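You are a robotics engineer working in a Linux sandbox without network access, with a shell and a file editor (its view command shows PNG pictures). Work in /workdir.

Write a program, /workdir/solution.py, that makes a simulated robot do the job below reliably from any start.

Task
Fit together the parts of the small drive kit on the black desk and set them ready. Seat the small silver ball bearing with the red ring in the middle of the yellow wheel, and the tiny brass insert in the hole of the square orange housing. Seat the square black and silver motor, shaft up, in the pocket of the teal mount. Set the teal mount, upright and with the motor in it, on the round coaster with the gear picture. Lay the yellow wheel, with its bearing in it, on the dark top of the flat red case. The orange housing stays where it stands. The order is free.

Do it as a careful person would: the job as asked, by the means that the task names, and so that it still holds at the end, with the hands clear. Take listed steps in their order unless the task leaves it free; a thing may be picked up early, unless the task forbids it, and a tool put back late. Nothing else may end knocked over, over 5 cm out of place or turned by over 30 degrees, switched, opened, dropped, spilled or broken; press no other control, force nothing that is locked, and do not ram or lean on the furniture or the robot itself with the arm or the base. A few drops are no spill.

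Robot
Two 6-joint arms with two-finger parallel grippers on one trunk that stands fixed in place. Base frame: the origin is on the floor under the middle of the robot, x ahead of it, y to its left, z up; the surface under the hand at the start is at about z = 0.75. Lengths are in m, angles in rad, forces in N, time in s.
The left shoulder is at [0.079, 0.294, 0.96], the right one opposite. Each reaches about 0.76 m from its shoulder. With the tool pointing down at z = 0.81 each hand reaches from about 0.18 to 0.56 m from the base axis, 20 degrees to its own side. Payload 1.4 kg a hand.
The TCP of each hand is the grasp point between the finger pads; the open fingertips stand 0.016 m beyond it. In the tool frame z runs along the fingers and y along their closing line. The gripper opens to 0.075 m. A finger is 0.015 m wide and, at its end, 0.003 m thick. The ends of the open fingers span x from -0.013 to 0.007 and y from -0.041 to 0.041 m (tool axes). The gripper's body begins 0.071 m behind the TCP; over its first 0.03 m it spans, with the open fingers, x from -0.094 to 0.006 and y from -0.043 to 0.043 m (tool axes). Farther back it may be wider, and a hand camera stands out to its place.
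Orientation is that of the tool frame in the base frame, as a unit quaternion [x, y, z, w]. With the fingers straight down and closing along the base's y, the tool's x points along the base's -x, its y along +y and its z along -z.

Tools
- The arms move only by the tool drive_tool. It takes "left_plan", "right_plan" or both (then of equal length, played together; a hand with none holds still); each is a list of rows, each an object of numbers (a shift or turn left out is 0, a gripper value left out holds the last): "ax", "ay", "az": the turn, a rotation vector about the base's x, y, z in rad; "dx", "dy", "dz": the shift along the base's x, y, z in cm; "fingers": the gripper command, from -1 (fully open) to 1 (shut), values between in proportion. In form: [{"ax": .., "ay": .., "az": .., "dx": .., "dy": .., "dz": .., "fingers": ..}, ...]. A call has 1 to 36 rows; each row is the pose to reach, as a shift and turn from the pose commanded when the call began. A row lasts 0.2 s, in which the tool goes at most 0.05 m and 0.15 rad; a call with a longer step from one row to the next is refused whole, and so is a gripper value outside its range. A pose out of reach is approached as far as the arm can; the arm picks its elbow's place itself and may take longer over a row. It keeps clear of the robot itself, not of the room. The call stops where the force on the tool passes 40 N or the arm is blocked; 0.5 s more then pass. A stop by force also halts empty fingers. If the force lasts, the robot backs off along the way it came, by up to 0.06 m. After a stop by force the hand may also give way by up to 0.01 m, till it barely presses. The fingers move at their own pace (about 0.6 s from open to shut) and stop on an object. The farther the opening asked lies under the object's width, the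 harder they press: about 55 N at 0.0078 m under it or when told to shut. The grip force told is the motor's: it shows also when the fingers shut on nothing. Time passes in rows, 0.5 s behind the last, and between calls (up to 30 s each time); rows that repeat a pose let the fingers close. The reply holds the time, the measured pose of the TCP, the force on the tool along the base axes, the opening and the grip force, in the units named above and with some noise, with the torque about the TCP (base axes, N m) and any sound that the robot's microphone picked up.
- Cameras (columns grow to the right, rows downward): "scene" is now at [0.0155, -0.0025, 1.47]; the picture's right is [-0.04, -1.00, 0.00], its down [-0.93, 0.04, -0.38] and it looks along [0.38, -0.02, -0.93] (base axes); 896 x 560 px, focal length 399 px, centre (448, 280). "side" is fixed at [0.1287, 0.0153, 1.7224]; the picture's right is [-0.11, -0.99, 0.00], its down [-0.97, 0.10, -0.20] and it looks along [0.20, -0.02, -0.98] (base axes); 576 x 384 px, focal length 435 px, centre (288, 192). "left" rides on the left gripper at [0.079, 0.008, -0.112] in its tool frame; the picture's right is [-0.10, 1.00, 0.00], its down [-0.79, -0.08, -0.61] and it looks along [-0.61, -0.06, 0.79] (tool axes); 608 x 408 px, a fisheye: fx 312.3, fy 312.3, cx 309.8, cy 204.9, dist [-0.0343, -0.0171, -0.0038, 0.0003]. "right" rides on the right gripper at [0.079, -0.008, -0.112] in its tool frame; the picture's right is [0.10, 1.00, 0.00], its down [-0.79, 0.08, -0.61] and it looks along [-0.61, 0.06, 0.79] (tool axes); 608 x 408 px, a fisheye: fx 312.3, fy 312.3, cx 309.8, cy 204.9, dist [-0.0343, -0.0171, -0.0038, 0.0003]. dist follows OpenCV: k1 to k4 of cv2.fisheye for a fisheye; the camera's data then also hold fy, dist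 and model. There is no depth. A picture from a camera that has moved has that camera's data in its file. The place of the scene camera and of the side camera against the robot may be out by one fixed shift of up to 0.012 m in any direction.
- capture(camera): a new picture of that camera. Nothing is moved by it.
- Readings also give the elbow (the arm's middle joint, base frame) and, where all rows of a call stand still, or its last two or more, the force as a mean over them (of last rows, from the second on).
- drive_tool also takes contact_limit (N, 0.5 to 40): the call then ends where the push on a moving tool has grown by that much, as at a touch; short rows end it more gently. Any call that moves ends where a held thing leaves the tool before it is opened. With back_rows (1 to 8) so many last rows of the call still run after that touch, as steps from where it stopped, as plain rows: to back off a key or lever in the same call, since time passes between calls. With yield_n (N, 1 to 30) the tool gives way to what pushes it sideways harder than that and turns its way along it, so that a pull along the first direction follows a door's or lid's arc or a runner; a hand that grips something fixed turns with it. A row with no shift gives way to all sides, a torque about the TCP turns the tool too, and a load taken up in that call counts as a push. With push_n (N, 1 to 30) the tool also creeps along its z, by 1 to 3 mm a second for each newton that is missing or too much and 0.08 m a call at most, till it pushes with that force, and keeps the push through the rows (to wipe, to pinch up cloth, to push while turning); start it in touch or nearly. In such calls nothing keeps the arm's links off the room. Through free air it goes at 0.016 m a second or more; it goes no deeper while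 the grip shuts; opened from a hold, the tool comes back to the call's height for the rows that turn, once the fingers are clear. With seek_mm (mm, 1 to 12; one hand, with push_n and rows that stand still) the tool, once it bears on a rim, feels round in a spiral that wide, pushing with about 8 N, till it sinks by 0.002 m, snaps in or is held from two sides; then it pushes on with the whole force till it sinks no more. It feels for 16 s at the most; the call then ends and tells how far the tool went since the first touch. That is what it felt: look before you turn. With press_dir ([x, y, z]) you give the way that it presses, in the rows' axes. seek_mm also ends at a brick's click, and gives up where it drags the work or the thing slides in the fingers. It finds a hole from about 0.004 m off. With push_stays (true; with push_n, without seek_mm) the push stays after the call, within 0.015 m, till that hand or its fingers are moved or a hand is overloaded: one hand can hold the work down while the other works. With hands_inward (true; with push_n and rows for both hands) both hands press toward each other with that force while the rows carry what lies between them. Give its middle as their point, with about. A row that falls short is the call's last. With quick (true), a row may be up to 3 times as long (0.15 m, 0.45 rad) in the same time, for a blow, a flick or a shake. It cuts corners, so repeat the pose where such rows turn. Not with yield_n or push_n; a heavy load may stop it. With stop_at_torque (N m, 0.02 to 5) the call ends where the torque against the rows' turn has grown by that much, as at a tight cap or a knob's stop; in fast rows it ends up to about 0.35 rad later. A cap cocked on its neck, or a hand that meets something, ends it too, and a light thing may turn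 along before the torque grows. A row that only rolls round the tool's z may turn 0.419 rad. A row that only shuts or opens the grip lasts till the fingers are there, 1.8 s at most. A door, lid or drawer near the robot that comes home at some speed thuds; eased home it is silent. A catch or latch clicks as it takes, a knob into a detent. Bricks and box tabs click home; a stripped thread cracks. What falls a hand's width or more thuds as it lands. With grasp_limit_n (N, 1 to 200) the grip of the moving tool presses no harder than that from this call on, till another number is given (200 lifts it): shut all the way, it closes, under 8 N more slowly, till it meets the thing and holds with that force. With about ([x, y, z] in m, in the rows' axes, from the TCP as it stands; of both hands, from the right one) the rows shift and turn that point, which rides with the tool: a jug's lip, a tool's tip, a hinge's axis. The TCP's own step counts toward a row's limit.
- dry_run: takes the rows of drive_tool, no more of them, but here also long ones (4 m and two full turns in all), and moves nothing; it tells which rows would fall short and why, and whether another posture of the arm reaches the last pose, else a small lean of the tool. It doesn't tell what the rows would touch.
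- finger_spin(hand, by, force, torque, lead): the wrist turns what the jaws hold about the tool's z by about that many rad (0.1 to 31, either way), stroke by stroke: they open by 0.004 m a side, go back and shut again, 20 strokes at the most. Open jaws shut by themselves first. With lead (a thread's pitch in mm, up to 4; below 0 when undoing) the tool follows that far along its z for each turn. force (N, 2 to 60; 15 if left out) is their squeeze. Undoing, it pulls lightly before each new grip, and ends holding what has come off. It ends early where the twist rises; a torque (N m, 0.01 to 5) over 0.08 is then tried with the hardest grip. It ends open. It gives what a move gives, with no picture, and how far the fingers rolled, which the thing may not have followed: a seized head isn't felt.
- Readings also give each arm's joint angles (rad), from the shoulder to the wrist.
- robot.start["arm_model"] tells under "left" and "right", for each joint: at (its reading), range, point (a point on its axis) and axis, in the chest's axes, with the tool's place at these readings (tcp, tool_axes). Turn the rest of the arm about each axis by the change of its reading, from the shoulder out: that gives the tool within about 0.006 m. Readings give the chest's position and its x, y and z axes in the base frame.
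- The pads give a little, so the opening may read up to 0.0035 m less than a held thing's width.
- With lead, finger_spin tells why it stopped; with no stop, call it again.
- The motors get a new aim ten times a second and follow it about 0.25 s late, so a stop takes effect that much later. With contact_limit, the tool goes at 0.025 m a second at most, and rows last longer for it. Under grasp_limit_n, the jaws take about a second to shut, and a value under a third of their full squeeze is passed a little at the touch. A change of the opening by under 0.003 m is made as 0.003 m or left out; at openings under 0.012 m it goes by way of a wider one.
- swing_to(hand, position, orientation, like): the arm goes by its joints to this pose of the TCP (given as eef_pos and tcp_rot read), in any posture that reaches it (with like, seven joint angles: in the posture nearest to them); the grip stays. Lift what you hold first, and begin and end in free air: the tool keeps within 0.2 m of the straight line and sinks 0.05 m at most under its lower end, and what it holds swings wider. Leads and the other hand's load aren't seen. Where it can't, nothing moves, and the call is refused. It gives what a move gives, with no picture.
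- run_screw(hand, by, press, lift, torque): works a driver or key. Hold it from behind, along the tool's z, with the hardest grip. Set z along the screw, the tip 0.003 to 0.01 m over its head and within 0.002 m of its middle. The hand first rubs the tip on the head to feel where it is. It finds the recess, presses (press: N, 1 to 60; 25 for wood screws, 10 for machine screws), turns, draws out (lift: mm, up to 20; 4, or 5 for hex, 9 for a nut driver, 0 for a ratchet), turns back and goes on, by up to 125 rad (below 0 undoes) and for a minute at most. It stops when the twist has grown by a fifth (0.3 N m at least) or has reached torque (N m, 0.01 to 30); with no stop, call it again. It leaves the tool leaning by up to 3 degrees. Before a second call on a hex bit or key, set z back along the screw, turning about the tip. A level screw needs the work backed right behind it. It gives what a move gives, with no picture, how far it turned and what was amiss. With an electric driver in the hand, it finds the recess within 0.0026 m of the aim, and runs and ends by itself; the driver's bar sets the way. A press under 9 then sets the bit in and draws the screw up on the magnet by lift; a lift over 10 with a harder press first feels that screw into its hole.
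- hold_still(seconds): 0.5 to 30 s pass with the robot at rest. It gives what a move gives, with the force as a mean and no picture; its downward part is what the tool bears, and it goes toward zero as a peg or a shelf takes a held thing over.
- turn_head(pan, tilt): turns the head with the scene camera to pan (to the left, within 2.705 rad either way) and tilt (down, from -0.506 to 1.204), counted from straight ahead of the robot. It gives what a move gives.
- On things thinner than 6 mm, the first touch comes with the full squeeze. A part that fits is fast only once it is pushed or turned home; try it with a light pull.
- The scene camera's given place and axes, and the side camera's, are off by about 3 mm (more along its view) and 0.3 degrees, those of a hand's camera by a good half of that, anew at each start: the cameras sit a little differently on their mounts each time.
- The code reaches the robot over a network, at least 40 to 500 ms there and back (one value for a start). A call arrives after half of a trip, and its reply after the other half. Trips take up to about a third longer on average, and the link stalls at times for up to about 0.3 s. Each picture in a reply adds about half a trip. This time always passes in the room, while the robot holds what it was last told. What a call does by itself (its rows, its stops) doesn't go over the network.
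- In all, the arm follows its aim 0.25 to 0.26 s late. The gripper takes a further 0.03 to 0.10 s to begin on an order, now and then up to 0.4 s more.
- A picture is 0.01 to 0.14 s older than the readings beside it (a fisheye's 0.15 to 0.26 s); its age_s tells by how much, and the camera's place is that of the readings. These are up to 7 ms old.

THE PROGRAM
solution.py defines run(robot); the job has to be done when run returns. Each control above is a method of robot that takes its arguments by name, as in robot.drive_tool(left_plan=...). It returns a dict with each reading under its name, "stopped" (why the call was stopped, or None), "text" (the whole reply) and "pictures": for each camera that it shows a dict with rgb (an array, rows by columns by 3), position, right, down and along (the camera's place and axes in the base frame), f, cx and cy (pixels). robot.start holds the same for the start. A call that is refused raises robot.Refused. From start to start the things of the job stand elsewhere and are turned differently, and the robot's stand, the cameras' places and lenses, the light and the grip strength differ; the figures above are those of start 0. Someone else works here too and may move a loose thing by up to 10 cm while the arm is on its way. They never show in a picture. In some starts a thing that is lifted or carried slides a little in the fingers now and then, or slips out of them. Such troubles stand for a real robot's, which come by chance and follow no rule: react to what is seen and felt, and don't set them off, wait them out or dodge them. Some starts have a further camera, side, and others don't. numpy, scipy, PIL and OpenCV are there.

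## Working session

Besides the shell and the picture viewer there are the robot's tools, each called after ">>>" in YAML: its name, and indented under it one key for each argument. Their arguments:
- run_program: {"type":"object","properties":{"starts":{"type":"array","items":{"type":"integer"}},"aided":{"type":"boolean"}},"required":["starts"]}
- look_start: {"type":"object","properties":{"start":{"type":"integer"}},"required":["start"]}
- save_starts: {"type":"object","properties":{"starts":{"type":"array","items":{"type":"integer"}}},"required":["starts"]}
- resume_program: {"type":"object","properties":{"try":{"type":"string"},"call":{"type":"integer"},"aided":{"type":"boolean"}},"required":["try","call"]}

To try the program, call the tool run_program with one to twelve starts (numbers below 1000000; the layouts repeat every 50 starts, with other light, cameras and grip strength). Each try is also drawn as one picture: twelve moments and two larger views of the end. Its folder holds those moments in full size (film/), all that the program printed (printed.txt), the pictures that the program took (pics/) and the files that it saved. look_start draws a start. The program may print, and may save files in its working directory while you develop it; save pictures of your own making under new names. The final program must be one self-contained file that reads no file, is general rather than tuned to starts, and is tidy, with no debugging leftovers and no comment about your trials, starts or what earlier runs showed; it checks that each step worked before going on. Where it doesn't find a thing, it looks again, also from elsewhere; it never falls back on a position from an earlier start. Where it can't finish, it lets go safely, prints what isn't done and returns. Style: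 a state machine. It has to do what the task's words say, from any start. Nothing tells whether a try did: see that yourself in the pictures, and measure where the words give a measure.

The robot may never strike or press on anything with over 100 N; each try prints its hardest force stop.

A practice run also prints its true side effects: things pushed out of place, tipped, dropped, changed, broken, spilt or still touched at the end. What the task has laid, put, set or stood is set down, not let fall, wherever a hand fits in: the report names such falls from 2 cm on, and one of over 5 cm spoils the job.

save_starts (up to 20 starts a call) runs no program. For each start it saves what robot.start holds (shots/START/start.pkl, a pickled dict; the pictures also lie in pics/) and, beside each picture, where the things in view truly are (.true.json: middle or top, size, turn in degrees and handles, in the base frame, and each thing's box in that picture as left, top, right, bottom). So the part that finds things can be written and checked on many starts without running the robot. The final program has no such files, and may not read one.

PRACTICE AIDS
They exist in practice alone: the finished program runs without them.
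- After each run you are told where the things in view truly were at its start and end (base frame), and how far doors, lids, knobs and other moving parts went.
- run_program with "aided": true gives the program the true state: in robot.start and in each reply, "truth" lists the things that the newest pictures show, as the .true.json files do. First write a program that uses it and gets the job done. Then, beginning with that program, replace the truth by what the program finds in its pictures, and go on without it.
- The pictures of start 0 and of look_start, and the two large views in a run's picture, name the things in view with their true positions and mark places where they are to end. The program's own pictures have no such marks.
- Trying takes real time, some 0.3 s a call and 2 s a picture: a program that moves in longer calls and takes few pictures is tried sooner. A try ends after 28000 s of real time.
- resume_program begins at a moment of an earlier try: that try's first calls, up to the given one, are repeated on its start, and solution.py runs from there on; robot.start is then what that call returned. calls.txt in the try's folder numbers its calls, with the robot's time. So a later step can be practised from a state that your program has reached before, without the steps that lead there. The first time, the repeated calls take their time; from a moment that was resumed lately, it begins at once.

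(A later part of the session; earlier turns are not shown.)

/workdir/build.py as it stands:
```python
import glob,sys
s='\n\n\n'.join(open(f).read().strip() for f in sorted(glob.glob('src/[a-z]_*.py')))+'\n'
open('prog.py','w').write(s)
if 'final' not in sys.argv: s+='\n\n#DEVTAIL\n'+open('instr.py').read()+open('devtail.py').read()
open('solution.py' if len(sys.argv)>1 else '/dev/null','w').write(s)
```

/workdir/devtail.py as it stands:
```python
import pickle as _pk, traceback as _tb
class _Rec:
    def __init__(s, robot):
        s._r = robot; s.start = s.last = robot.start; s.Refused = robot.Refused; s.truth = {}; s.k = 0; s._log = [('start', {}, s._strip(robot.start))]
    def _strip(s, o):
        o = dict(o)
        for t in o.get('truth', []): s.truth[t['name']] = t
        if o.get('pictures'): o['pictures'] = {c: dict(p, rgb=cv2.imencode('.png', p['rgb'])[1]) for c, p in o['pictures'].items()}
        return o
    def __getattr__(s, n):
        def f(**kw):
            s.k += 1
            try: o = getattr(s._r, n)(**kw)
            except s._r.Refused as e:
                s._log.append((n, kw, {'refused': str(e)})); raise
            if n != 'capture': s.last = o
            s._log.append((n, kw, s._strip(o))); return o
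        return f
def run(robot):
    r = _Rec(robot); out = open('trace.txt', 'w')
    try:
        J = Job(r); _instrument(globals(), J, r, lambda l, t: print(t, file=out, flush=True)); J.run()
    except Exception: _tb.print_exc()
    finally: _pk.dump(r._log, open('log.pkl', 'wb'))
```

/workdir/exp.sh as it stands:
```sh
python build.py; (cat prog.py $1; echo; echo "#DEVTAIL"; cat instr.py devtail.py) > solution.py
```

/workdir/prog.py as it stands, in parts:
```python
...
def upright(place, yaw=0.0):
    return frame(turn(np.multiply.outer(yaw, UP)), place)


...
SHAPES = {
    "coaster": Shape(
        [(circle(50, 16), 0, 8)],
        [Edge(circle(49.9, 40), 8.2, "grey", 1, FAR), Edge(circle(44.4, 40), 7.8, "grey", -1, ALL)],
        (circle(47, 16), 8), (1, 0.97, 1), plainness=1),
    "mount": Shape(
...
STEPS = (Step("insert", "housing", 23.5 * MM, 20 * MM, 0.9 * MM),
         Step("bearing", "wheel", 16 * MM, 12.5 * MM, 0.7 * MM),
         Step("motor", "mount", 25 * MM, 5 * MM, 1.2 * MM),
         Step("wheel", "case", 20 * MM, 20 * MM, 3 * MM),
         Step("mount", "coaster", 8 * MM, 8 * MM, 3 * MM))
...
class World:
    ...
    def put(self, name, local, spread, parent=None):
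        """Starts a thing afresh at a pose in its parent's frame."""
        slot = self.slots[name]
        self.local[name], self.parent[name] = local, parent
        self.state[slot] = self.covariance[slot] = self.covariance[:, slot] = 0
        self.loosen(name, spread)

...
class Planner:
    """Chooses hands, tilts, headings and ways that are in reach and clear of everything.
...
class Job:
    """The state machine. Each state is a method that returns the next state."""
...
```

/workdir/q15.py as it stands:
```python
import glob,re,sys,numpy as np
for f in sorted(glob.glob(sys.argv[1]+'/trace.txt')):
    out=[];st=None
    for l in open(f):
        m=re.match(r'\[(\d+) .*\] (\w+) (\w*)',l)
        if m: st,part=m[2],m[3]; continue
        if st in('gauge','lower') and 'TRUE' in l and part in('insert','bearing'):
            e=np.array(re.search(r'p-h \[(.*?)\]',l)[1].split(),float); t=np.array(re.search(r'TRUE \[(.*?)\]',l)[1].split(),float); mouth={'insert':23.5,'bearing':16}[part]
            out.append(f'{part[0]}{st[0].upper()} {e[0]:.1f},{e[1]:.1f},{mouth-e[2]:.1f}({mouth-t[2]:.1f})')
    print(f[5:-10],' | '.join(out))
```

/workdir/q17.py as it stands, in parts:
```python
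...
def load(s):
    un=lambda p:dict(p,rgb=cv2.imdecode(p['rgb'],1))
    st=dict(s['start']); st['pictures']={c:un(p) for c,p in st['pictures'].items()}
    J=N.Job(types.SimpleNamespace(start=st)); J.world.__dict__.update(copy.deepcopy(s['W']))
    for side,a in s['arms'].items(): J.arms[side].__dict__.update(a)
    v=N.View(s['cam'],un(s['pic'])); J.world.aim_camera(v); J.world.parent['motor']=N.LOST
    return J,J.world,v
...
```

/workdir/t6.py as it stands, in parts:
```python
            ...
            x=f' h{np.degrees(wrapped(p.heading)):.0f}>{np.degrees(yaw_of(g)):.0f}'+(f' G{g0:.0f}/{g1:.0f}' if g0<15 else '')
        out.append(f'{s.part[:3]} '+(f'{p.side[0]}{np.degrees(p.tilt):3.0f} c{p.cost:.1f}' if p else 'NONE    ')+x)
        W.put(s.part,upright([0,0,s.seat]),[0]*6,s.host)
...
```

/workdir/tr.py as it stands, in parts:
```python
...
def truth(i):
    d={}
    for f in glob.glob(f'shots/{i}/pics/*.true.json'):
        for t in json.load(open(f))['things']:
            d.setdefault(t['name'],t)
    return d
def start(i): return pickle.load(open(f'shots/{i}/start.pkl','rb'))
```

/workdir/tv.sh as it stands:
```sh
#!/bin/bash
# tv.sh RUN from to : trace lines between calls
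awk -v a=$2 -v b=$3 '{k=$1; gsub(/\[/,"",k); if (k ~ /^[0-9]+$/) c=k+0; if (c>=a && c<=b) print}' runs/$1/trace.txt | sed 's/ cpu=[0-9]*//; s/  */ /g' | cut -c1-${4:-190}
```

>>> run_program:
  starts: [41,91,69,87,65,83]
  aided: true

```text
start 41: the program ran to its end; ended at 325 s after 244 calls; force stops 0; side effects: none; picture: runs/035_start41/film.png
truly, at the start (base frame, m): ball bearing middle [0.522, 0.077, 0.753], turned 14.0 degrees; idler wheel middle [0.394, 0.096, 0.758], turned -58.0 degrees; sensor housing middle [0.425, 0.002, 0.762], turned -44.0 degrees; stepper motor middle [0.386, -0.253, 0.78], turned 89.0 degrees; motor mount middle [0.466, -0.147, 0.762], turned 146.0 degrees; coaster middle [0.6, -0.07, 0.754], turned 0.0 degrees; memory card case middle [0.643, 0.069, 0.76], turned -177.0 degrees; keyboard enter key middle [0.342, 0.658, 0.772], slid to -0.0 (shut 0.0, open 0.002); keyboard escape key middle [0.368, 0.688, 0.772], slid to -0.0 (shut 0.0, open 0.002); keyboard middle [0.272, 0.71, 0.762], turned -41.0 degrees; keyboard space key middle [0.2, 0.719, 0.772], slid to -0.0 (shut 0.0, open 0.002); mouse mat middle [0.532, 0.37, 0.751], turned -48.0 degrees; computer mouse middle [0.57, 0.41, 0.771], turned -40.0 degrees; keyboard shift key middle [0.133, 0.778, 0.772], slid to -0.0 (shut 0.0, open 0.002); wide monitor power button middle [0.697, 0.521, 0.924], slid to -0.0 (shut 0.0, open 0.002)
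truly, at the end (base frame, m): ball bearing middle [0.645, 0.069, 0.786], turned 59.0 degrees; idler wheel middle [0.644, 0.07, 0.778], turned -29.0 degrees; threaded insert middle [0.435, 0.01, 0.774], turned -84.0 degrees; sensor housing middle [0.434, 0.008, 0.762], turned -44.0 degrees; stepper motor middle [0.602, -0.068, 0.793], turned -149.0 degrees; motor mount middle [0.603, -0.069, 0.77], turned -149.0 degrees; coaster middle [0.6, -0.07, 0.754], turned 0.0 degrees; memory card case middle [0.643, 0.069, 0.76], turned -177.0 degrees; keyboard enter key middle [0.342, 0.658, 0.772], slid to -0.0 (shut 0.0, open 0.002); keyboard space key middle [0.2, 0.719, 0.772], slid to -0.0 (shut 0.0, open 0.002); keyboard middle [0.272, 0.71, 0.762], turned -41.0 degrees; mouse mat middle [0.532, 0.37, 0.751], turned -48.0 degrees; computer mouse middle [0.57, 0.41, 0.771], turned -40.0 degrees; small printer print head middle [0.61, -0.555, 0.778], slid to 0.0 (shut -0.135, open 0.005)
truly, parts that move: keyboard enter key slides from 0 (shut) to 2 (open) mm: -0 at the start, -0 to -0 on the way, -0 at the end; keyboard escape key slides from 0 (shut) to 2 (open) mm: -0 at the start, -0 to -0 on the way, -0 at the end; keyboard space key slides from 0 (shut) to 2 (open) mm: -0 at the start, -0 to -0 on the way, -0 at the end; keyboard shift key slides from 0 (shut) to 2 (open) mm: -0 at the start, -0 to -0 on the way, -0 at the end; wide monitor power button slides from 0 (shut) to 2 (open) mm: -0 at the start, -0 to -0 on the way, -0 at the end; small printer print head slides from -135 (shut) to 5 (open) mm: 0 at the start, 0 to 0 on the way, 0 at the end; upright monitor power button slides from 0 (shut) to 2 (open) mm: -0 at the start, -0 to -0 on the way, -0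 at the end; small printer bed slides from -10 (shut) to 120 (open) mm: -0 at the start, -0 to -0 on the way, -0 at the end
The kit is fitted together and set ready.

start 91: the program ran to its end; ended at 384 s after 267 calls; force stops 0; side effects: none; picture: runs/035_start91/film.png
truly, at the start (base frame, m): ball bearing middle [0.522, 0.077, 0.753], turned 14.0 degrees; idler wheel middle [0.394, 0.096, 0.758], turned -58.0 degrees; sensor housing middle [0.425, 0.002, 0.762], turned -44.0 degrees; stepper motor middle [0.386, -0.253, 0.78], turned 89.0 degrees; motor mount middle [0.466, -0.147, 0.762], turned 146.0 degrees; coaster middle [0.6, -0.07, 0.754], turned 0.0 degrees; memory card case middle [0.643, 0.069, 0.76], turned -177.0 degrees; mouse mat middle [0.532, 0.37, 0.751], turned -48.0 degrees; moon lamp middle [0.785, -0.185, 0.893], turned -60.0 degrees; computer mouse middle [0.57, 0.41, 0.771], turned -40.0 degrees
truly, at the end (base frame, m): ball bearing middle [0.645, 0.07, 0.786], turned -45.0 degrees; idler wheel middle [0.644, 0.069, 0.778], turned -28.0 degrees; threaded insert middle [0.43, 0.005, 0.774], turned -75.0 degrees; sensor housing middle [0.428, 0.005, 0.762], turned -44.0 degrees; stepper motor middle [0.604, -0.068, 0.793], turned -164.0 degrees; motor mount middle [0.604, -0.068, 0.77], turned -164.0 degrees; coaster middle [0.6, -0.07, 0.754], turned 0.0 degrees; memory card case middle [0.643, 0.069, 0.76], turned -177.0 degrees; keyboard enter key middle [0.342, 0.658, 0.772], slid to -0.0 (shut 0.0, open 0.002); keyboard space key middle [0.2, 0.719, 0.772], slid to -0.0 (shut 0.0, open 0.002); keyboard middle [0.272, 0.71, 0.762], turned -41.0 degrees; mouse mat middle [0.532, 0.37, 0.751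], turned -48.0 degrees; computer mouse middle [0.57, 0.41, 0.771], turned -40.0 degrees; small printer print head middle [0.61, -0.555, 0.778], slid to 0.0 (shut -0.135, open 0.005)
truly, parts that move: keyboard enter key slides from 0 (shut) to 2 (open) mm: -0 at the start, -0 to -0 on the way, -0 at the end; keyboard escape key slides from 0 (shut) to 2 (open) mm: -0 at the start, -0 to -0 on the way, -0 at the end; keyboard space key slides from 0 (shut) to 2 (open) mm: -0 at the start, -0 to -0 on the way, -0 at the end; small printer print head slides from -135 (shut) to 5 (open) mm: 0 at the start, 0 to 0 on the way, 0 at the end; upright monitor power button slides from 0 (shut) to 2 (open) mm: -0 at the start, -0 to -0 on the way, -0 at the end; keyboard shift key slides from 0 (shut) to 2 (open) mm: -0 at the start, -0 to -0 on the way, -0 at the end; small printer bed slides from -10 (shut) to 120 (open) mm: -0 at the start, -0 to -0 on the way, -0 at the end; small printer arm slides from -112 (shut) to 80 (open) mm: -0.3 at the start, -0.3 to -0.3 on the way, -0.3 at the end
The kit is fitted together and set ready.

start 69: the program ran to its end; ended at 415 s after 304 calls; force stops 0; side effects: none; picture: runs/035_start69/film.png
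truly, at the start (base frame, m): ball bearing middle [0.518, 0.058, 0.753], turned -34.0 degrees; idler wheel middle [0.382, 0.12, 0.758], turned -172.0 degrees; threaded insert middle [0.457, -0.024, 0.754], turned -48.0 degrees; sensor housing middle [0.375, 0.004, 0.762], turned 26.0 degrees; stepper motor middle [0.499, -0.111, 0.78], turned 154.0 degrees; motor mount middle [0.391, -0.167, 0.762], turned 83.0 degrees; coaster middle [0.6, -0.07, 0.754], turned 0.0 degrees; memory card case middle [0.644, 0.077, 0.76], turned -86.0 degrees; mouse mat middle [0.532, 0.37, 0.751], turned -48.0 degrees; computer mouse middle [0.57, 0.41, 0.771], turned -40.0 degrees
truly, at the end (base frame, m): ball bearing middle [0.647, 0.076, 0.786], turned 12.0 degrees; idler wheel middle [0.647, 0.077, 0.778], turned -142.0 degrees; threaded insert middle [0.376, 0.004, 0.774], turned 27.0 degrees; sensor housing middle [0.375, 0.004, 0.762], turned 27.0 degrees; stepper motor middle [0.605, -0.068, 0.793], turned 105.0 degrees; motor mount middle [0.605, -0.068, 0.77], turned 15.0 degrees; coaster middle [0.6, -0.07, 0.754], turned 0.0 degrees; memory card case middle [0.644, 0.077, 0.76], turned -86.0 degrees; keyboard enter key middle [0.342, 0.658, 0.772], slid to -0.0 (shut 0.0, open 0.002); keyboard escape key middle [0.368, 0.688, 0.772], slid to -0.0 (shut 0.0, open 0.002); keyboard middle [0.272, 0.71, 0.762], turned -41.0 degrees; keyboard space key middle [0.2, 0.719, 0.772], slid to -0.0 (shut 0.0, open 0.002); mouse mat middle [0.532, 0.37, 0.751], turned -48.0 degrees; computer mouse middle [0.57, 0.41, 0.771], turned -40.0 degrees; keyboard shift key middle [0.133, 0.778, 0.772], slid to -0.0 (shut 0.0, open 0.002); small printer print head middle [0.61, -0.555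, 0.778], slid to 0.0 (shut -0.135, open 0.005)
truly, parts that move: keyboard enter key slides from 0 (shut) to 2 (open) mm: -0 at the start, -0 to -0 on the way, -0 at the end; keyboard escape key slides from 0 (shut) to 2 (open) mm: -0 at the start, -0 to -0 on the way, -0 at the end; keyboard space key slides from 0 (shut) to 2 (open) mm: -0 at the start, -0 to -0 on the way, -0 at the end; keyboard shift key slides from 0 (shut) to 2 (open) mm: -0 at the start, -0 to -0 on the way, -0 at the end; small printer print head slides from -135 (shut) to 5 (open) mm: 0 at the start, 0 to 0 on the way, 0 at the end; moon lamp power button slides from 0 (shut) to 2 (open) mm: -0 at the start, -0 to -0 on the way, -0 at the end; upright monitor power button slides from 0 (shut) to 2 (open) mm: -0 at the start, -0 to -0 on the way, -0 at the end; small printer bed slides from -10 (shut) to 120 (open) mm: -0 at the start, -0 to -0 on the way, -0 at the end
The kit is fitted together and set ready.

start 87: the program ran to its end; ended at 328 s after 234 calls; force stops 0; side effects: none; picture: runs/035_start87/film.png
truly, at the start (base frame, m): ball bearing middle [0.513, -0.021, 0.753], turned 0.0 degrees; idler wheel middle [0.403, 0.102, 0.758], turned 21.0 degrees; sensor housing middle [0.432, 0.002, 0.762], turned 22.0 degrees; stepper motor middle [0.503, -0.092, 0.78], turned -115.0 degrees; motor mount middle [0.397, -0.103, 0.762], turned -124.0 degrees; coaster middle [0.6, -0.07, 0.754], turned 0.0 degrees; memory card case middle [0.635, 0.06, 0.76], turned -82.0 degrees; mouse mat middle [0.532, 0.37, 0.751], turned -48.0 degrees; computer mouse middle [0.57, 0.41, 0.771], turned -40.0 degrees
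truly, at the end (base frame, m): ball bearing middle [0.637, 0.061, 0.786], turned 31.0 degrees; idler wheel middle [0.637, 0.06, 0.778], turned 51.0 degrees; threaded insert middle [0.433, 0.001, 0.774], turned 83.0 degrees; sensor housing middle [0.432, 0.001, 0.762], turned 23.0 degrees; stepper motor middle [0.603, -0.068, 0.793], turned -150.0 degrees; motor mount middle [0.603, -0.068, 0.77], turned -150.0 degrees; coaster middle [0.6, -0.07, 0.754], turned 0.0 degrees; memory card case middle [0.635, 0.06, 0.76], turned -82.0 degrees; keyboard enter key middle [0.342, 0.658, 0.772], slid to -0.0 (shut 0.0, open 0.002); keyboard space key middle [0.2, 0.719, 0.772], slid to -0.0 (shut 0.0, open 0.002); keyboard middle [0.272, 0.71, 0.762], turned -41.0 degrees; mouse mat middle [0.532, 0.37, 0.751], turned -48.0 degrees; computer mouse middle [0.57, 0.41, 0.771], turned -40.0 degrees; small printer print head middle [0.61, -0.555, 0.778], slid to 0.0 (shut -0.135, open 0.005)
truly, parts that move: keyboard enter key slides from 0 (shut) to 2 (open) mm: -0 at the start, -0 to -0 on the way, -0 at the end; keyboard escape key slides from 0 (shut) to 2 (open) mm: -0 at the start, -0 to -0 on the way, -0 at the end; small printer print head slides from -135 (shut) to 5 (open) mm: 0 at the start, 0 to 0 on the way, 0 at the end; keyboard space key slides from 0 (shut) to 2 (open) mm: -0 at the start, -0 to -0 on the way, -0 at the end; moon lamp power button slides from 0 (shut) to 2 (open) mm: -0 at the start, -0 to -0 on the way, -0 at the end; upright monitor power button slides from 0 (shut) to 2 (open) mm: -0 at the start, -0 to -0 on the way, -0 at the end; keyboard shift key slides from 0 (shut) to 2 (open) mm: -0 at the start, -0 to -0 on the way, -0 at the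 end; wide monitor power button slides from 0 (shut) to 2 (open) mm: -0 at the start, -0 to -0 on the way, -0 at the end
The kit is fitted together and set ready.

start 65: the program ran to its end; ended at 420 s after 240 calls; force stops 0; side effects: none; picture: runs/035_start65/film.png
truly, at the start (base frame, m): ball bearing middle [0.486, 0.02, 0.753], turned -160.0 degrees; idler wheel middle [0.405, 0.08, 0.758], turned -109.0 degrees; threaded insert middle [0.508, 0.131, 0.754], turned 22.0 degrees; sensor housing middle [0.392, -0.014, 0.762], turned 73.0 degrees; stepper motor middle [0.485, -0.089, 0.78], turned -154.0 degrees; motor mount middle [0.474, -0.216, 0.762], turned 65.0 degrees; coaster middle [0.6, -0.07, 0.754], turned 0.0 degrees; memory card case middle [0.643, 0.081, 0.76], turned -8.0 degrees; moon lamp middle [0.785, -0.185, 0.893], turned -60.0 degrees
truly, at the end (base frame, m): ball bearing middle [0.646, 0.08, 0.786], turned -41.0 degrees; idler wheel middle [0.646, 0.081, 0.778], turned -80.0 degrees; threaded insert middle [0.392, -0.016, 0.774], turned 37.0 degrees; sensor housing middle [0.392, -0.015, 0.762], turned 73.0 degrees; stepper motor middle [0.604, -0.068, 0.793], turned -166.0 degrees; motor mount middle [0.604, -0.068, 0.77], turned 15.0 degrees; coaster middle [0.6, -0.07, 0.754], turned 0.0 degrees; memory card case middle [0.643, 0.081, 0.76], turned -8.0 degrees; keyboard enter key middle [0.342, 0.658, 0.772], slid to -0.0 (shut 0.0, open 0.002); keyboard escape key middle [0.368, 0.688, 0.772], slid to -0.0 (shut 0.0, open 0.002); mouse mat middle [0.532, 0.37, 0.751], turned -48.0 degrees; keyboard middle [0.272, 0.71, 0.762], turned -41.0 degrees; keyboard space key middle [0.2, 0.719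, 0.772], slid to -0.0 (shut 0.0, open 0.002); computer mouse middle [0.57, 0.41, 0.771], turned -40.0 degrees; small printer print head middle [0.61, -0.555, 0.778], slid to 0.0 (shut -0.135, open 0.005); keyboard shift key middle [0.133, 0.778, 0.772], slid to -0.0 (shut 0.0, open 0.002)
truly, parts that move: keyboard enter key slides from 0 (shut) to 2 (open) mm: -0 at the start, -0 to -0 on the way, -0 at the end; keyboard escape key slides from 0 (shut) to 2 (open) mm: -0 at the start, -0 to -0 on the way, -0 at the end; keyboard space key slides from 0 (shut) to 2 (open) mm: -0 at the start, -0 to -0 on the way, -0 at the end; small printer print head slides from -135 (shut) to 5 (open) mm: 0 at the start, 0 to 0 on the way, 0 at the end; upright monitor power button slides from 0 (shut) to 2 (open) mm: -0 at the start, -0 to -0 on the way, -0 at the end; moon lamp power button slides from 0 (shut) to 2 (open) mm: -0 at the start, -0 to -0 on the way, -0 at the end; small printer bed slides from -10 (shut) to 120 (open) mm: -0 at the start, -0 to -0 on the way, -0 at the end; small printer arm slides from -112 (shut) to 80 (open) mm: -0.3 at the start, -0.3 to -0.3 on the way, -0.3 at the end
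The kit is fitted together and set ready.

start 83: the program ran to its end; ended at 326 s after 251 calls; force stops 0; side effects: none; picture: runs/035_start83/film.png
truly, at the start (base frame, m): ball bearing middle [0.402, 0.119, 0.753], turned 100.0 degrees; idler wheel middle [0.286, 0.154, 0.758], turned 136.0 degrees; sensor housing middle [0.267, 0.074, 0.762], turned 38.0 degrees; stepper motor middle [0.448, -0.139, 0.78], turned -79.0 degrees; motor mount middle [0.345, -0.149, 0.762], turned 154.0 degrees; coaster middle [0.412, -0.029, 0.754], turned 88.0 degrees; memory card case middle [0.502, 0.131, 0.76], turned 84.0 degrees; mouse mat middle [0.432, 0.42, 0.751], turned -48.0 degrees; computer mouse middle [0.47, 0.46, 0.771], turned -40.0 degrees; marker pen middle [0.678, 0.077, 0.845], turned 0.0 degrees; marker pen middle [0.678, 0.043, 0.835], turned 0.0 degrees; marker pen middle [0.712, 0.077, 0.85], turned 0.0 degrees; upright monitor power button middle [0.72, 0.208, 0.809], slid to -0.0 (shut 0.0, open 0.002); moon lamp power button middle [0.638, -0.162, 0.806], slid to -0.0 (shut 0.0, open 0.002); moon lamp middle [0.685, -0.135, 0.893], turned -60.0 degrees; pen cup middle [0.695, 0.06, 0.802], turned 0.0 degrees
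truly, at the end (base frame, m): ball bearing middle [0.503, 0.132, 0.786], turned 28.0 degrees; idler wheel middle [0.503, 0.132, 0.778], turned 63.0 degrees; threaded insert middle [0.268, 0.072, 0.774], turned 120.0 degrees; sensor housing middle [0.267, 0.073, 0.762], turned 38.0 degrees; stepper motor middle [0.414, -0.027, 0.793], turned -60.0 degrees; motor mount middle [0.414, -0.027, 0.77], turned -150.0 degrees; coaster middle [0.412, -0.029, 0.754], turned 88.0 degrees; memory card case middle [0.502, 0.131, 0.76], turned 84.0 degrees; mouse mat middle [0.432, 0.42, 0.751], turned -48.0 degrees; computer mouse middle [0.47, 0.46, 0.771], turned -40.0 degrees; small printer print head middle [0.51, -0.505, 0.778], slid to 0.0 (shut -0.135, open 0.005); small printer arm middle [0.531, -0.51, 0.777], slid to -0.0003 (shut -0.112, open 0.08); keyboard enter key middle [0.242, 0.708, 0.772], slid to -0.0 (shut 0.0, open 0.002); wide monitor power button middle [0.597, 0.571, 0.924], slid to -0.0 (shut 0.0, open 0.002); keyboard escape key middle [0.268, 0.738, 0.772], slid to -0.0 (shut 0.0, open 0.002); round sign middle [0.45, -0.435, 0.626], turned -90.0 degrees
truly, parts that move: upright monitor power button slides from 0 (shut) to 2 (open) mm: -0 at the start, -0 to -0 on the way, -0 at the end; moon lamp power button slides from 0 (shut) to 2 (open) mm: -0 at the start, -0 to -0 on the way, -0 at the end; wide monitor power button slides from 0 (shut) to 2 (open) mm: -0 at the start, -0 to -0 on the way, -0 at the end; small printer print head slides from -135 (shut) to 5 (open) mm: 0 at the start, 0 to 0 on the way, 0 at the end; small printer arm slides from -112 (shut) to 80 (open) mm: -0.3 at the start, -0.3 to -0.3 on the way, -0.3 at the end; small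 printer bed slides from -10 (shut) to 120 (open) mm: -0 at the start, -0 to -0 on the way, -0 at the end; small printer start button slides from 0 (shut) to 2 (open) mm: -0 at the start, -0 to -0 on the way, -0 at the end; keyboard enter key slides from 0 (shut) to 2 (open) mm: -0 at the start, -0 to -0 on the way, -0 at the end
The kit is fitted together and set ready.
```

```bash
cd /workdir && export OMP_NUM_THREADS=1 OPENBLAS_NUM_THREADS=1; for s in 41 91 69 87 65 83; do echo "== $s"; grep -E '^\[.*(approach|seek|put_down|recover|inspect|make_way|look_around)|STOPPED' runs/035_start$s/trace.txt | sed 's/ cpu=[0-9]*//' | cut -c1-100; done; timeout 300 python q15.py 'runs/035*' | tail -40
```

```text
== 41
[4 t=7] approach insert right tilt 38 head 45 cost 1.25 -> housing
[67 t=85] approach bearing left tilt 0 head -135 cost 0.38 -> wheel
[69 t=92] approach bearing left tilt 20 head -45 cost 0.53 -> wheel
[124 t=159] approach motor right tilt 0 head 359 cost 0.22 -> mount
[166 t=210] approach wheel left tilt 42 head -45 cost 0.97 -> case
[205 t=270] approach mount right tilt 30 head 324 cost 0.85 -> coaster
== 91
[4 t=8] approach insert right tilt 38 head 45 cost 1.28 -> housing
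[96 t=128] approach bearing left tilt 0 head -135 cost 0.37 -> wheel
[98 t=136] approach bearing left tilt -10 head 90 cost 0.53 -> wheel
[148 t=210] approach motor right tilt 0 head -1 cost 0.21 -> mount
[187 t=262] approach wheel left tilt 42 head -45 cost 0.98 -> case
[231 t=329] approach mount right tilt 30 head 325 cost 0.87 -> coaster
== 69
[4 t=9] approach insert right tilt 0 head -30 cost 0.22 -> housing
[114 t=152] approach bearing left tilt 15 head -45 cost 0.46 -> wheel
[189 t=244] approach motor right tilt 0 head 333 cost 0.27 -> mount
[234 t=303] approach wheel left tilt 38 head -45 cost 0.84 -> case
[267 t=357] approach mount right tilt 30 head 83 cost 0.85 -> coaster
== 87
[4 t=9] approach insert left tilt 30 head 0 cost 0.71 -> housing
[53 t=78] approach bearing right tilt 20 head 45 cost 0.53 -> wheel
[108 t=156] approach motor right tilt 8 head 64 cost 0.38 -> mount
[163 t=224] approach wheel left tilt 42 head -45 cost 0.90 -> case
[195 t=272] approach mount right tilt 30 head 56 cost 0.80 -> coaster
== 65
[4 t=10] approach insert left tilt 0 head -75 cost 0.21 -> housing
[56 t=99] approach bearing left tilt 0 head -120 cost 0.28 -> wheel
[127 t=217] approach motor right tilt 0 head 296 cost 0.32 -> mount
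[169 t=286] approach wheel left tilt 38 head -45 cost 0.83 -> case
[201 t=350] approach mount right tilt 30 head 66 cost 0.83 -> coaster
== 83
[4 t=8] approach insert left tilt 20 head -30 cost 0.56 -> housing
[97 t=124] approach bearing left tilt 0 head -30 cost 0.17 -> wheel
[145 t=182] approach motor right tilt 0 head 102 cost 0.30 -> mount
[185 t=232] approach wheel left tilt 0 head 0 cost 0.22 -> case
[217 t=280] approach mount right tilt 0 head 334 cost 0.28 -> coaster
035_start41 iG 0.5,6.3,0.2(0.0) | iL 2.6,-1.2,0.2(0.0) | iL -1.0,-0.0,3.1(3.0) | bG -1.1,7.3,0.2(0.5) | bL 0.5,0.0,2.7(2.5)
035_start65 iG 3.5,4.3,0.5(0.0) | iL -0.2,-1.5,2.2(2.0) | bG 1.2,4.5,0.8(0.5) | bL 0.4,-0.2,2.3(2.5)
035_start69 iG -0.2,6.5,0.0(0.0) | iL 1.2,-0.5,2.8(3.0) | bG 0.2,4.7,0.2(0.5) | bL -2.6,-0.4,0.3(0.5) | bL 2.8,0.4,0.3(0.5) | bL 0.6,-0.5,2.4(2.5)
035_start83 iG 3.6,5.0,1.1(0.0) | iL 0.6,-0.2,3.3(3.0) | bG -1.0,5.5,-0.2(0.5) | bL 0.2,-0.0,3.0(2.5)
035_start87 iG 1.7,5.7,0.1(0.0) | iL -1.7,-0.2,3.0(3.0) | bG 4.3,8.2,-0.1(0.5) | bL 0.6,0.4,2.9(2.5)
035_start91 iG 1.9,5.6,0.4(0.0) | iL -0.1,-0.4,3.3(3.0) | bG -0.9,4.7,0.6(0.5) | bL 0.7,-0.3,1.9(1.5)
```

```bash
cd /workdir && export OMP_NUM_THREADS=1 OPENBLAS_NUM_THREADS=1; ./tv.sh 035_start41 28 62 170; cat > q28.py <<'E'
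"""when the housing (or wheel) is shifted, by state"""
import glob,pickle,sys,numpy as np
for d in sorted(sum((glob.glob(g) for g in sys.argv[2:]),[])):
    L=pickle.load(open(d+'/log.pkl','rb')); T=[(int(l.split()[0][1:]),l.split()) for l in open(d+'/trace.txt') if l[0]=='[']
    last=first=None; out=[]
    for k,(m,_,o) in enumerate(L):
        for t in o.get('truth',[]):
            if t['name']==sys.argv[1]:
                c=np.array(t['centre'][:2])*1000
                if first is None: first=c
                if last is not None and np.linalg.norm(c-last)>1.2: out.append(f"{[w for kk,w in T if kk<k][-1][3]}@{k} {np.linalg.norm(c-last):.1f}")
                last=c
    tilt=[w[7] for k,w in T if w[3]=='approach' and w[4]=='insert']
    print(d[5:],tilt,f'total {np.linalg.norm(last-first):.1f}',' '.join(out))
E
timeout 500 python q28.py 'sensor housing' 'runs/03[0135]*'
```

```text
 28 follow n3 err [1.0 1.4 3.7] went [-0.9 1.4 -7.8] F[1.5 -0.9 1.6] w 7.4
 29 right coa whe hou cas bea | p-h [2.1 0.0 33.8] lean [-0.6 0.3] in [9.6 0.0 19.7] w 7.4 TRUE [2.8 -0.0 33.5]
 30 follow n3 err [0.1 0.1 1.2] went [-1.3 -1.3 -4.0] F[-2.1 -0.2 1.0] w 7.4
 31 right coa whe hou cas bea | p-h [0.2 1.8 29.9] lean [-0.0 0.1] in [9.6 0.0 19.7] w 7.4 TRUE [0.7 2.1 29.5]
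[31 t=44] gauge insert
 32 follow n3 err [1.4 -1.5 2.4] went [-1.8 1.2 -1.0] F[0.0 -0.6 3.5] w 7.4
 33 follow n3 err [-0.4 0.7 0.2] went [-2.3 2.7 -3.2] F[0.7 -0.3 2.3] w 7.4
 34 follow n3 err [0.1 -0.0 -0.5] went [0.9 -1.2 -0.5] F[-0.7 0.4 0.9] w 7.4
 35 follow n3 err [-0.6 -0.0 -0.1] went [-0.5 -0.1 -1.8] F[0.0 -0.6 2.2] w 7.4
 36 nudge [-0.0 -0.0 -2.5] went [1.5 1.7 -0.0] F[-0.1 0.2 2.9] w 7.4
 37 nudge [-0.0 -0.0 -2.5] went [0.8 0.9 0.1] F[-1.8 -1.0 2.5] w 7.4
 38 right coa whe hou cas bea | p-h [0.5 6.3 23.3] lean [-0.8 0.0] in [9.6 0.0 19.7] w 7.4 TRUE [0.7 6.4 23.5]
 39 follow n3 err [-0.4 0.5 0.4] went [-0.4 0.5 10.4] F[4.1 3.6 -2.9] w 7.4
[39 t=53] align insert
 40 right coa whe hou cas bea | p-h [-1.0 6.9 33.0] lean [-0.9 -0.0] in [9.8 -0.0 19.3] w 7.4 TRUE [0.1 7.1 32.5]
 41 follow n3 err [-0.1 0.7 1.0] went [5.7 -3.3 -0.0] F[-3.3 -2.0 1.1] w 7.4
 42 right coa whe hou cas bea | p-h [1.0 2.0 33.8] lean [-0.8 0.1] in [9.8 -0.0 19.3] w 7.4 TRUE [2.1 2.1 33.5]
 43 follow n3 err [-2.1 -0.4 -1.0] went [-1.3 -2.4 -6.3] F[-3.8 -0.9 0.9] w 7.4
 44 right coa whe hou cas | p-h [-1.8 1.0 27.8] lean [0.3 -0.2] in [9.8 -0.0 19.3] w 7.4 TRUE [-0.7 0.7 27.5]
 45 follow n3 err [0.3 0.2 0.3] went [2.3 0.7 1.1] F[-3.1 -1.3 1.4] w 7.4
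 46 right coa whe hou cas | p-h [0.5 -0.1 28.5] lean [-0.0 -0.1] in [9.8 -0.0 19.2] w 7.4 TRUE [1.4 -0.0 28.5]
[46 t=58] lower insert
 47 follow n5 err [2.2 0.2 1.3] went [1.8 -0.0 -5.3] F[-0.8 0.2 2.3] w 7.4
 48 nudge [-0.0 -0.0 -2.5] went [0.7 0.8 -0.1] F[-0.7 0.6 3.0] w 7.4
 49 nudge [-0.0 -0.0 -2.5] went [1.9 1.6 -0.3] F[-1.6 -0.4 3.1] w 7.4
 50 right coa whe hou cas | p-h [2.6 -1.2 23.3] lean [-1.3 0.4] in [9.8 -0.0 19.2] w 7.4 TRUE [2.8 -1.4 23.5]
 51 follow n3 err [1.0 -0.0 -0.8] went [1.0 -0.0 9.2] F[0.8 0.0 -2.1] w 7.4
[51 t=64] align insert
 52 right coa whe hou cas bea | p-h [1.3 -1.3 31.8] lean [-1.1 0.4] in [9.9 -0.0 19.0] w 7.4 TRUE [2.8 -1.4 31.5]
 53 follow n3 err [0.5 0.6 0.3] went [-1.8 0.4 -2.0] F[-3.5 -2.2 0.4] w 7.4
 54 right coa whe hou cas bea | p-h [0.5 -0.4 30.3] lean [-0.2 0.1] in [9.9 -0.0 19.0] w 7.4 TRUE [2.1 -0.7 30.5]
[54 t=65] lower insert
 55 follow n5 err [-1.5 -0.3 -0.4] went [-2.7 -0.6 -8.7] F[-0.4 -0.6 1.9] w 7.4
 56 nudge [-0.0 -0.0 -2.5] went [0.7 0.3 -1.3] F[-0.1 0.3 1.7] w 7.4
 57 right coa whe hou cas | p-h [-1.0 -0.0 20.4] lean [0.2 -0.1] in [9.9 -0.0 19.0] w 7.4 TRUE [0.7 -0.7 20.5]
[57 t=69] release insert
 58 nudge [-0.0 -0.0 -2.9] went [1.5 1.4 -0.1] F[0.0 -0.2 2.8] w 7.4
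 59 nudge [-0.0 -0.0 -2.7] went [2.3 1.6 -0.1] F[-1.3 -0.9 3.7] w 7.4
 60 grip [21.0] went [0.6 0.2 0.6] F[-2.8 -3.0 -0.4] w 21.5
 61 follow n5 err [-0.3 0.7 -0.7] went [-0.3 0.7 19.3] F[-0.7 -1.1 -0.8] w 21.5
[61 t=74] check insert
 62 right coa whe hou ins cas bea | p-h [3.2 0.1 18.6] lean [3.6 0.3] tip-p [2.1 0.0 28.4] TRUE [2.1 0.7 19.5]
030_start52 ['20'] total 2.2 lower@49 2.2
030_start54 ['0'] total 1.0 release@42 1.4
030_start55 ['25'] total 7.2 gauge@34 1.4 lower@45 1.4 lower@61 1.4 lower@62 2.2 lower@64 1.4 release@71 1.4
030_start61 ['20', '34'] total 6.7 gauge@45 2.2 gauge@46 2.2 release@59 2.2
030_start65 ['0'] total 0.0 
030_start69 ['0'] total 0.0 
030_start70 ['0'] total 0.0 
030_start72 ['0'] total 3.6 release@66 3.6
030_start76 ['25'] total 3.6 gauge@49 1.4 release@60 1.4
030_start77 ['0'] total 4.5 release@52 4.5
030_start78 ['20'] total 1.4 gauge@35 1.4 release@46 2.0
030_start88 ['20'] total 2.2 gauge@36 2.2
031_start51 ['0'] total 0.0 
031_start60 ['0'] total 1.4 release@44 1.4
031_start62 ['0'] total 1.0 
031_start64 ['0'] total 0.0 
031_start71 ['0'] total 1.0 
031_start73 ['0', '0'] total 0.0 
031_start74 ['0'] total 3.6 release@46 3.6
031_start75 ['0'] total 2.2 gauge@58 2.2
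033_start41 ['38'] total 10.0 gauge@54 1.4 gauge@55 3.6 release@66 1.4 release@67 3.2
035_start41 ['38'] total 10.8 gauge@36 2.2 gauge@37 1.4 lower@48 1.4 lower@49 2.2 release@58 1.4 release@59 2.2
035_start65 ['0'] total 1.0 
035_start69 ['0'] total 0.0 
035_start83 ['20'] total 1.0 
035_start87 ['30'] total 1.0 gauge@31 1.4 gauge@33 2.2
035_start91 ['38'] total 4.2 gauge@72 2.2
```

```bash
cd /workdir && export OMP_NUM_THREADS=1 OPENBLAS_NUM_THREADS=1; cat > x10.py <<'E'


_plan = Planner.plan


def _steep(self, step, like=None):
    if like or step.part == "motor":
        return _plan(self, step, like)
    self.TILTS = np.radians([42])
    plan = _plan(self, step)
    del self.TILTS
    return plan or _plan(self, step)


Planner.plan = _steep
E
cat > t7.py <<'E'
"""which layouts allow tilt 42 for which part"""
from prog import *; from tr import *; from t_search import TN,R
for i in (2,4,5,18,19,20,21,22,27,28,32,37,43,44):
    r=R(); r.start=start(i); J=Job(r); T=truth(i); W=J.world
    for n in SHAPES:
        if TN[n] in T: W.put(n,upright([*T[TN[n]]['centre'][:2],.75],np.radians(T[TN[n]]['yaw'])),[0]*6)
    J.planner.TILTS=np.radians([42]); out=[]
    for s in STEPS:
        if s.part not in W.local: continue
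        p=J.planner.plan(s); out.append(f'{s.part[:3]} '+(f'{p.side[0]} {p.cost:.2f}' if p else '-')); W.put(s.part,upright([0,0,s.seat]),[0]*6,s.host)
    print(i,' | '.join(out),flush=True)
E
timeout 400 python t7.py; sh exp.sh x10.py
```

```text
2 bea l 0.92 | mot r 0.98 | whe l 0.90 | mou r 1.03
4 ins l 0.92 | bea l 0.92 | mot r 0.95 | whe l 0.90 | mou r 0.99
5 ins l 0.92 | bea l 0.91 | mot l 0.96 | whe l 0.90 | mou l 1.00
18 bea l 0.92 | mot r 0.99 | whe l 0.90 | mou l 1.01
19 ins l 0.93 | bea r 0.93 | mot l 0.96 | whe l 0.90 | mou r 1.06
20 ins r 0.94 | bea r 0.95 | mot l 0.93 | whe l 0.90 | mou l 0.98
21 ins l 0.92 | bea l 0.93 | mot r 0.95 | whe r 0.90 | mou r 1.00
22 ins l 0.92 | bea r 0.94 | mot l 0.96 | whe l 0.90 | mou r 1.01
27 ins l 0.92 | bea r 1.10 | mot l 0.94 | whe l 0.90 | mou l 0.98
28 bea l 0.91 | mot r 0.97 | whe l 0.90 | mou l 1.00
32 ins l 0.92 | bea l 0.93 | mot l 0.96 | whe l 0.91 | mou l 1.01
37 bea r 0.93 | mot l 0.94 | whe l 0.90 | mou r 0.99
43 bea l 0.92 | mot r 0.98 | whe l 0.90 | mou r 1.05
44 bea r 0.92 | mot l 0.95 | whe l 0.90 | mou l 1.00
```

>>> run_program:
  starts: [72,77,4]
  aided: true

```text
start 72: the program ran to its end; ended at 503 s after 299 calls; force stops 0; side effects: none; picture: runs/036_start72/film.png
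truly, at the start (base frame, m): ball bearing middle [0.52, -0.008, 0.753], turned -59.0 degrees; idler wheel middle [0.487, 0.106, 0.758], turned -175.0 degrees; threaded insert middle [0.488, 0.044, 0.754], turned -89.0 degrees; sensor housing middle [0.399, 0.047, 0.762], turned 95.0 degrees; stepper motor middle [0.398, -0.227, 0.78], turned 54.0 degrees; motor mount middle [0.378, -0.113, 0.762], turned 73.0 degrees; coaster middle [0.6, -0.07, 0.754], turned 0.0 degrees; memory card case middle [0.62, 0.058, 0.76], turned -168.0 degrees; mouse mat middle [0.532, 0.37, 0.751], turned -48.0 degrees; computer mouse middle [0.57, 0.41, 0.771], turned -40.0 degrees
truly, at the end (base frame, m): ball bearing middle [0.625, 0.056, 0.786], turned 0.0 degrees; idler wheel middle [0.625, 0.056, 0.778], turned -161.0 degrees; threaded insert middle [0.41, 0.063, 0.774], turned -147.0 degrees; sensor housing middle [0.409, 0.061, 0.762], turned 96.0 degrees; stepper motor middle [0.603, -0.066, 0.793], turned -75.0 degrees; motor mount middle [0.603, -0.067, 0.77], turned 15.0 degrees; coaster middle [0.604, -0.069, 0.754], turned 0.0 degrees; memory card case middle [0.62, 0.058, 0.76], turned -167.0 degrees; keyboard enter key middle [0.342, 0.658, 0.772], slid to -0.0 (shut 0.0, open 0.002); keyboard escape key middle [0.368, 0.688, 0.772], slid to -0.0 (shut 0.0, open 0.002); mouse mat middle [0.532, 0.37, 0.751], turned -48.0 degrees; keyboard middle [0.272, 0.71, 0.762], turned -41.0 degrees; keyboard space key middle [0.2, 0.719, 0.772], slid to -0.0 (shut 0.0, open 0.002); computer mouse middle [0.57, 0.41, 0.771], turned -40.0 degrees; small printer print head middle [0.61, -0.555, 0.778], slid to 0.0 (shut -0.135, open 0.005); keyboard shift key middle [0.133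, 0.778, 0.772], slid to -0.0 (shut 0.0, open 0.002)
truly, parts that move: keyboard enter key slides from 0 (shut) to 2 (open) mm: -0 at the start, -0 to -0 on the way, -0 at the end; keyboard escape key slides from 0 (shut) to 2 (open) mm: -0 at the start, -0 to -0 on the way, -0 at the end; keyboard space key slides from 0 (shut) to 2 (open) mm: -0 at the start, -0 to -0 on the way, -0 at the end; keyboard shift key slides from 0 (shut) to 2 (open) mm: -0 at the start, -0 to -0 on the way, -0 at the end; small printer print head slides from -135 (shut) to 5 (open) mm: 0 at the start, 0 to 0 on the way, 0 at the end; upright monitor power button slides from 0 (shut) to 2 (open) mm: -0 at the start, -0 to -0 on the way, -0 at the end; moon lamp power button slides from 0 (shut) to 2 (open) mm: -0 at the start, -0 to -0 on the way, -0 at the end; small printer bed slides from -10 (shut) to 120 (open) mm: -0 at the start, -0 to -0 on the way, -0 at the end
The kit is fitted together and set ready.

start 77: the program ran to its end; ended at 327 s after 228 calls; force stops 0; side effects: none; picture: runs/036_start77/film.png
truly, at the start (base frame, m): ball bearing middle [0.559, 0.063, 0.753], turned 78.0 degrees; idler wheel middle [0.458, 0.148, 0.758], turned 17.0 degrees; sensor housing middle [0.441, 0.072, 0.762], turned 25.0 degrees; stepper motor middle [0.4, -0.179, 0.78], turned 62.0 degrees; motor mount middle [0.433, -0.062, 0.762], turned 141.0 degrees; coaster middle [0.562, -0.06, 0.754], turned 75.0 degrees; memory card case middle [0.624, 0.132, 0.76], turned -95.0 degrees; mouse mat middle [0.532, 0.42, 0.751], turned -48.0 degrees
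truly, at the end (base frame, m): ball bearing middle [0.628, 0.13, 0.786], turned 94.0 degrees; idler wheel middle [0.627, 0.13, 0.778], turned 48.0 degrees; sensor housing middle [0.446, 0.069, 0.762], turned 25.0 degrees; stepper motor middle [0.564, -0.059, 0.793], turned 60.0 degrees; motor mount middle [0.565, -0.06, 0.77], turned 150.0 degrees; coaster middle [0.562, -0.06, 0.754], turned 75.0 degrees; memory card case middle [0.624, 0.132, 0.76], turned -95.0 degrees; mouse mat middle [0.532, 0.42, 0.751], turned -48.0 degrees; keyboard enter key middle [0.342, 0.708, 0.772], slid to -0.0 (shut 0.0, open 0.002); computer mouse middle [0.57, 0.46, 0.771], turned -40.0 degrees; keyboard escape key middle [0.368, 0.738, 0.772], slid to -0.0 (shut 0.0, open 0.002); keyboard middle [0.272, 0.76, 0.762], turned -41.0 degrees; small printer print head middle [0.61, -0.505, 0.778], slid to 0.0 (shut -0.135, open 0.005); small printer arm middle [0.631, -0.51, 0.777], slid to -0.0003 (shut -0.112, open 0.08)
truly, parts that move: keyboard enter key slides from 0 (shut) to 2 (open) mm: -0 at the start, -0 to -0 on the way, -0 at the end; keyboard escape key slides from 0 (shut) to 2 (open) mm: -0 at the start, -0 to -0 on the way, -0 at the end; keyboard space key slides from 0 (shut) to 2 (open) mm: -0 at the start, -0 to -0 on the way, -0 at the end; small printer print head slides from -135 (shut) to 5 (open) mm: 0 at the start, 0 to 0 on the way, 0 at the end; small printer arm slides from -112 (shut) to 80 (open) mm: -0.3 at the start, -0.3 to -0.3 on the way, -0.3 at the end; moon lamp power button slides from 0 (shut) to 2 (open) mm: -0 at the start, -0 to -0 on the way, -0 at the end; upright monitor power button slides from 0 (shut) to 2 (open) mm: -0 at the start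, -0 to -0 on the way, -0 at the end; small printer bed slides from -10 (shut) to 120 (open) mm: -0 at the start, -0 to -0 on the way, -0 at the end
The kit is fitted together and set ready.

start 4: the program ran to its end; ended at 390 s after 232 calls; force stops 0; side effects: none; picture: runs/036_start4/film.png
truly, at the start (base frame, m): ball bearing middle [0.455, 0.153, 0.753], turned 84.0 degrees; idler wheel middle [0.383, 0.109, 0.758], turned 103.0 degrees; threaded insert middle [0.42, 0.17, 0.754], turned 179.0 degrees; sensor housing middle [0.495, 0.008, 0.762], turned -136.0 degrees; stepper motor middle [0.506, -0.074, 0.78], turned 91.0 degrees; motor mount middle [0.378, 0.013, 0.762], turned 70.0 degrees; coaster middle [0.6, -0.02, 0.754], turned 0.0 degrees; memory card case middle [0.63, 0.106, 0.76], turned -149.0 degrees; mouse mat middle [0.532, 0.42, 0.751], turned -48.0 degrees; computer mouse middle [0.57, 0.46, 0.771], turned -40.0 degrees
truly, at the end (base frame, m): ball bearing middle [0.634, 0.105, 0.786], turned 133.0 degrees; idler wheel middle [0.634, 0.106, 0.778], turned 145.0 degrees; threaded insert middle [0.498, 0.005, 0.774], turned -178.0 degrees; sensor housing middle [0.498, 0.006, 0.762], turned -136.0 degrees; stepper motor middle [0.602, -0.019, 0.793], turned 121.0 degrees; motor mount middle [0.604, -0.019, 0.77], turned 31.0 degrees; coaster middle [0.6, -0.02, 0.754], turned 0.0 degrees; memory card case middle [0.63, 0.106, 0.76], turned -149.0 degrees; mouse mat middle [0.532, 0.42, 0.751], turned -48.0 degrees; keyboard enter key middle [0.342, 0.708, 0.772], slid to -0.0 (shut 0.0, open 0.002); computer mouse middle [0.57, 0.46, 0.771], turned -40.0 degrees; keyboard escape key middle [0.368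, 0.738, 0.772], slid to -0.0 (shut 0.0, open 0.002); keyboard middle [0.272, 0.76, 0.762], turned -41.0 degrees; keyboard space key middle [0.2, 0.769, 0.772], slid to -0.0 (shut 0.0, open 0.002); small printer print head middle [0.61, -0.505, 0.778], slid to 0.0 (shut -0.135, open 0.005); small printer arm middle [0.631, -0.51, 0.777], slid to -0.0003 (shut -0.112, open 0.08)
truly, parts that move: keyboard enter key slides from 0 (shut) to 2 (open) mm: -0 at the start, -0 to -0 on the way, -0 at the end; keyboard escape key slides from 0 (shut) to 2 (open) mm: -0 at the start, -0 to -0 on the way, -0 at the end; small printer print head slides from -135 (shut) to 5 (open) mm: 0 at the start, 0 to 0 on the way, 0 at the end; small printer arm slides from -112 (shut) to 80 (open) mm: -0.3 at the start, -0.3 to -0.3 on the way, -0.3 at the end; keyboard space key slides from 0 (shut) to 2 (open) mm: -0 at the start, -0 to -0 on the way, -0 at the end; upright monitor power button slides from 0 (shut) to 2 (open) mm: -0 at the start, -0 to -0 on the way, -0 at the end; moon lamp power button slides from 0 (shut) to 2 (open) mm: -0 at the start, -0 to -0 on the way, -0 at the end
The kit is fitted together and set ready.
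```

```bash
cd /workdir && export OMP_NUM_THREADS=1 OPENBLAS_NUM_THREADS=1; for s in 72 77 4; do echo "== $s"; grep -E '^\[.*(approach|seek|put_down|recover|inspect|make_way|look_around)|STOPPED' runs/036_start$s/trace.txt | sed 's/ cpu=[0-9]*//' | cut -c1-100; done; timeout 300 python q15.py 'runs/036*'; timeout 200 python q28.py 'sensor housing' 'runs/036*'; python - <<'E'
import pickle
L=pickle.load(open('runs/036_start77/log.pkl','rb'))
r=[(k,t['centre'],t['size']) for k,(m,_,o) in enumerate(L) for t in o.get('truth',[]) if t['name']=='threaded insert']
print(len(L)); print(*r[-4:],sep='\n')
E
```

```text
== 72
[4 t=9] approach insert left tilt 42 head -45 cost 0.92 -> housing
[55 t=92] seek insert
[60 t=101] approach insert right tilt 42 head 105 cost 1.01 -> housing
[134 t=215] approach bearing right tilt 42 head 0 cost 0.92 -> wheel
[185 t=304] approach motor right tilt 0 head 53 cost 0.25 -> mount
[227 t=371] approach wheel left tilt 42 head -45 cost 0.90 -> case
[261 t=434] approach mount right tilt 42 head 72 cost 1.02 -> coaster
== 77
[4 t=8] approach insert left tilt 42 head 0 cost 0.93 -> housing
[49 t=70] approach bearing right tilt 42 head 75 cost 1.04 -> wheel
[109 t=154] approach motor right tilt 0 head 62 cost 0.22 -> mount
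[111 t=158] seek motor
[116 t=165] approach motor right tilt 0 head 65 cost 0.23 -> mount
[157 t=219] approach wheel left tilt 42 head -45 cost 0.91 -> case
[189 t=269] approach mount left tilt 42 head 321 cost 0.98 -> coaster
== 4
[4 t=9] approach insert left tilt 42 head -45 cost 0.92 -> housing
[58 t=98] approach bearing left tilt 42 head -45 cost 0.92 -> wheel
[113 t=182] approach motor right tilt 15 head 1 cost 0.48 -> mount
[155 t=252] approach wheel left tilt 42 head -60 cost 0.93 -> case
[188 t=314] approach mount right tilt 42 head 70 cost 0.99 -> coaster
036_start4 iG 2.6,5.4,0.3(0.0) | iL -0.8,-0.8,3.3(3.0) | bG 1.8,5.1,0.6(-0.5) | bL 2.3,-1.3,0.7(0.5) | bL 2.1,-0.0,3.2(2.5)
036_start72 iG 0.6,3.4,4.8(3.0) | iL -0.3,-0.3,3.3(6.0) | iG 2.4,5.8,0.2(0.0) | iL 1.6,-0.2,0.1(0.0) | iL 0.5,-0.3,0.2(0.0) | iL 0.6,-1.4,-0.1(0.0) | iL -1.3,1.2,3.3(3.0) | bG 0.2,6.8,-0.1(0.5) | bL 1.8,-0.2,2.7(2.5)
036_start77 iG 1.1,6.9,0.1(0.0) | iL -0.1,-0.9,3.3(3.0) | bG 1.7,4.9,0.5(0.5) | bL -1.5,-0.3,2.5(2.5)
036_start4 ['42'] total 3.6 gauge@33 1.4 gauge@34 3.2 gauge@36 2.8 lower@45 1.4 release@48 1.4
036_start72 ['42', '42'] total 17.2 gauge@86 2.8 lower@97 1.4 lower@98 2.2 lower@103 1.4 lower@104 2.8 lower@113 1.4 lower@114 2.2 release@125 1.4 release@126 2.2
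036_start77 ['42'] total 5.8 gauge@29 2.2 release@41 2.2
229
(225, [0.447, 0.07, 0.774], [0.009, 0.009, 0.009])
(226, [0.447, 0.07, 0.774], [0.009, 0.009, 0.009])
(227, [0.447, 0.07, 0.774], [0.009, 0.009, 0.009])
(228, [0.447, 0.07, 0.774], [0.009, 0.009, 0.009])
```

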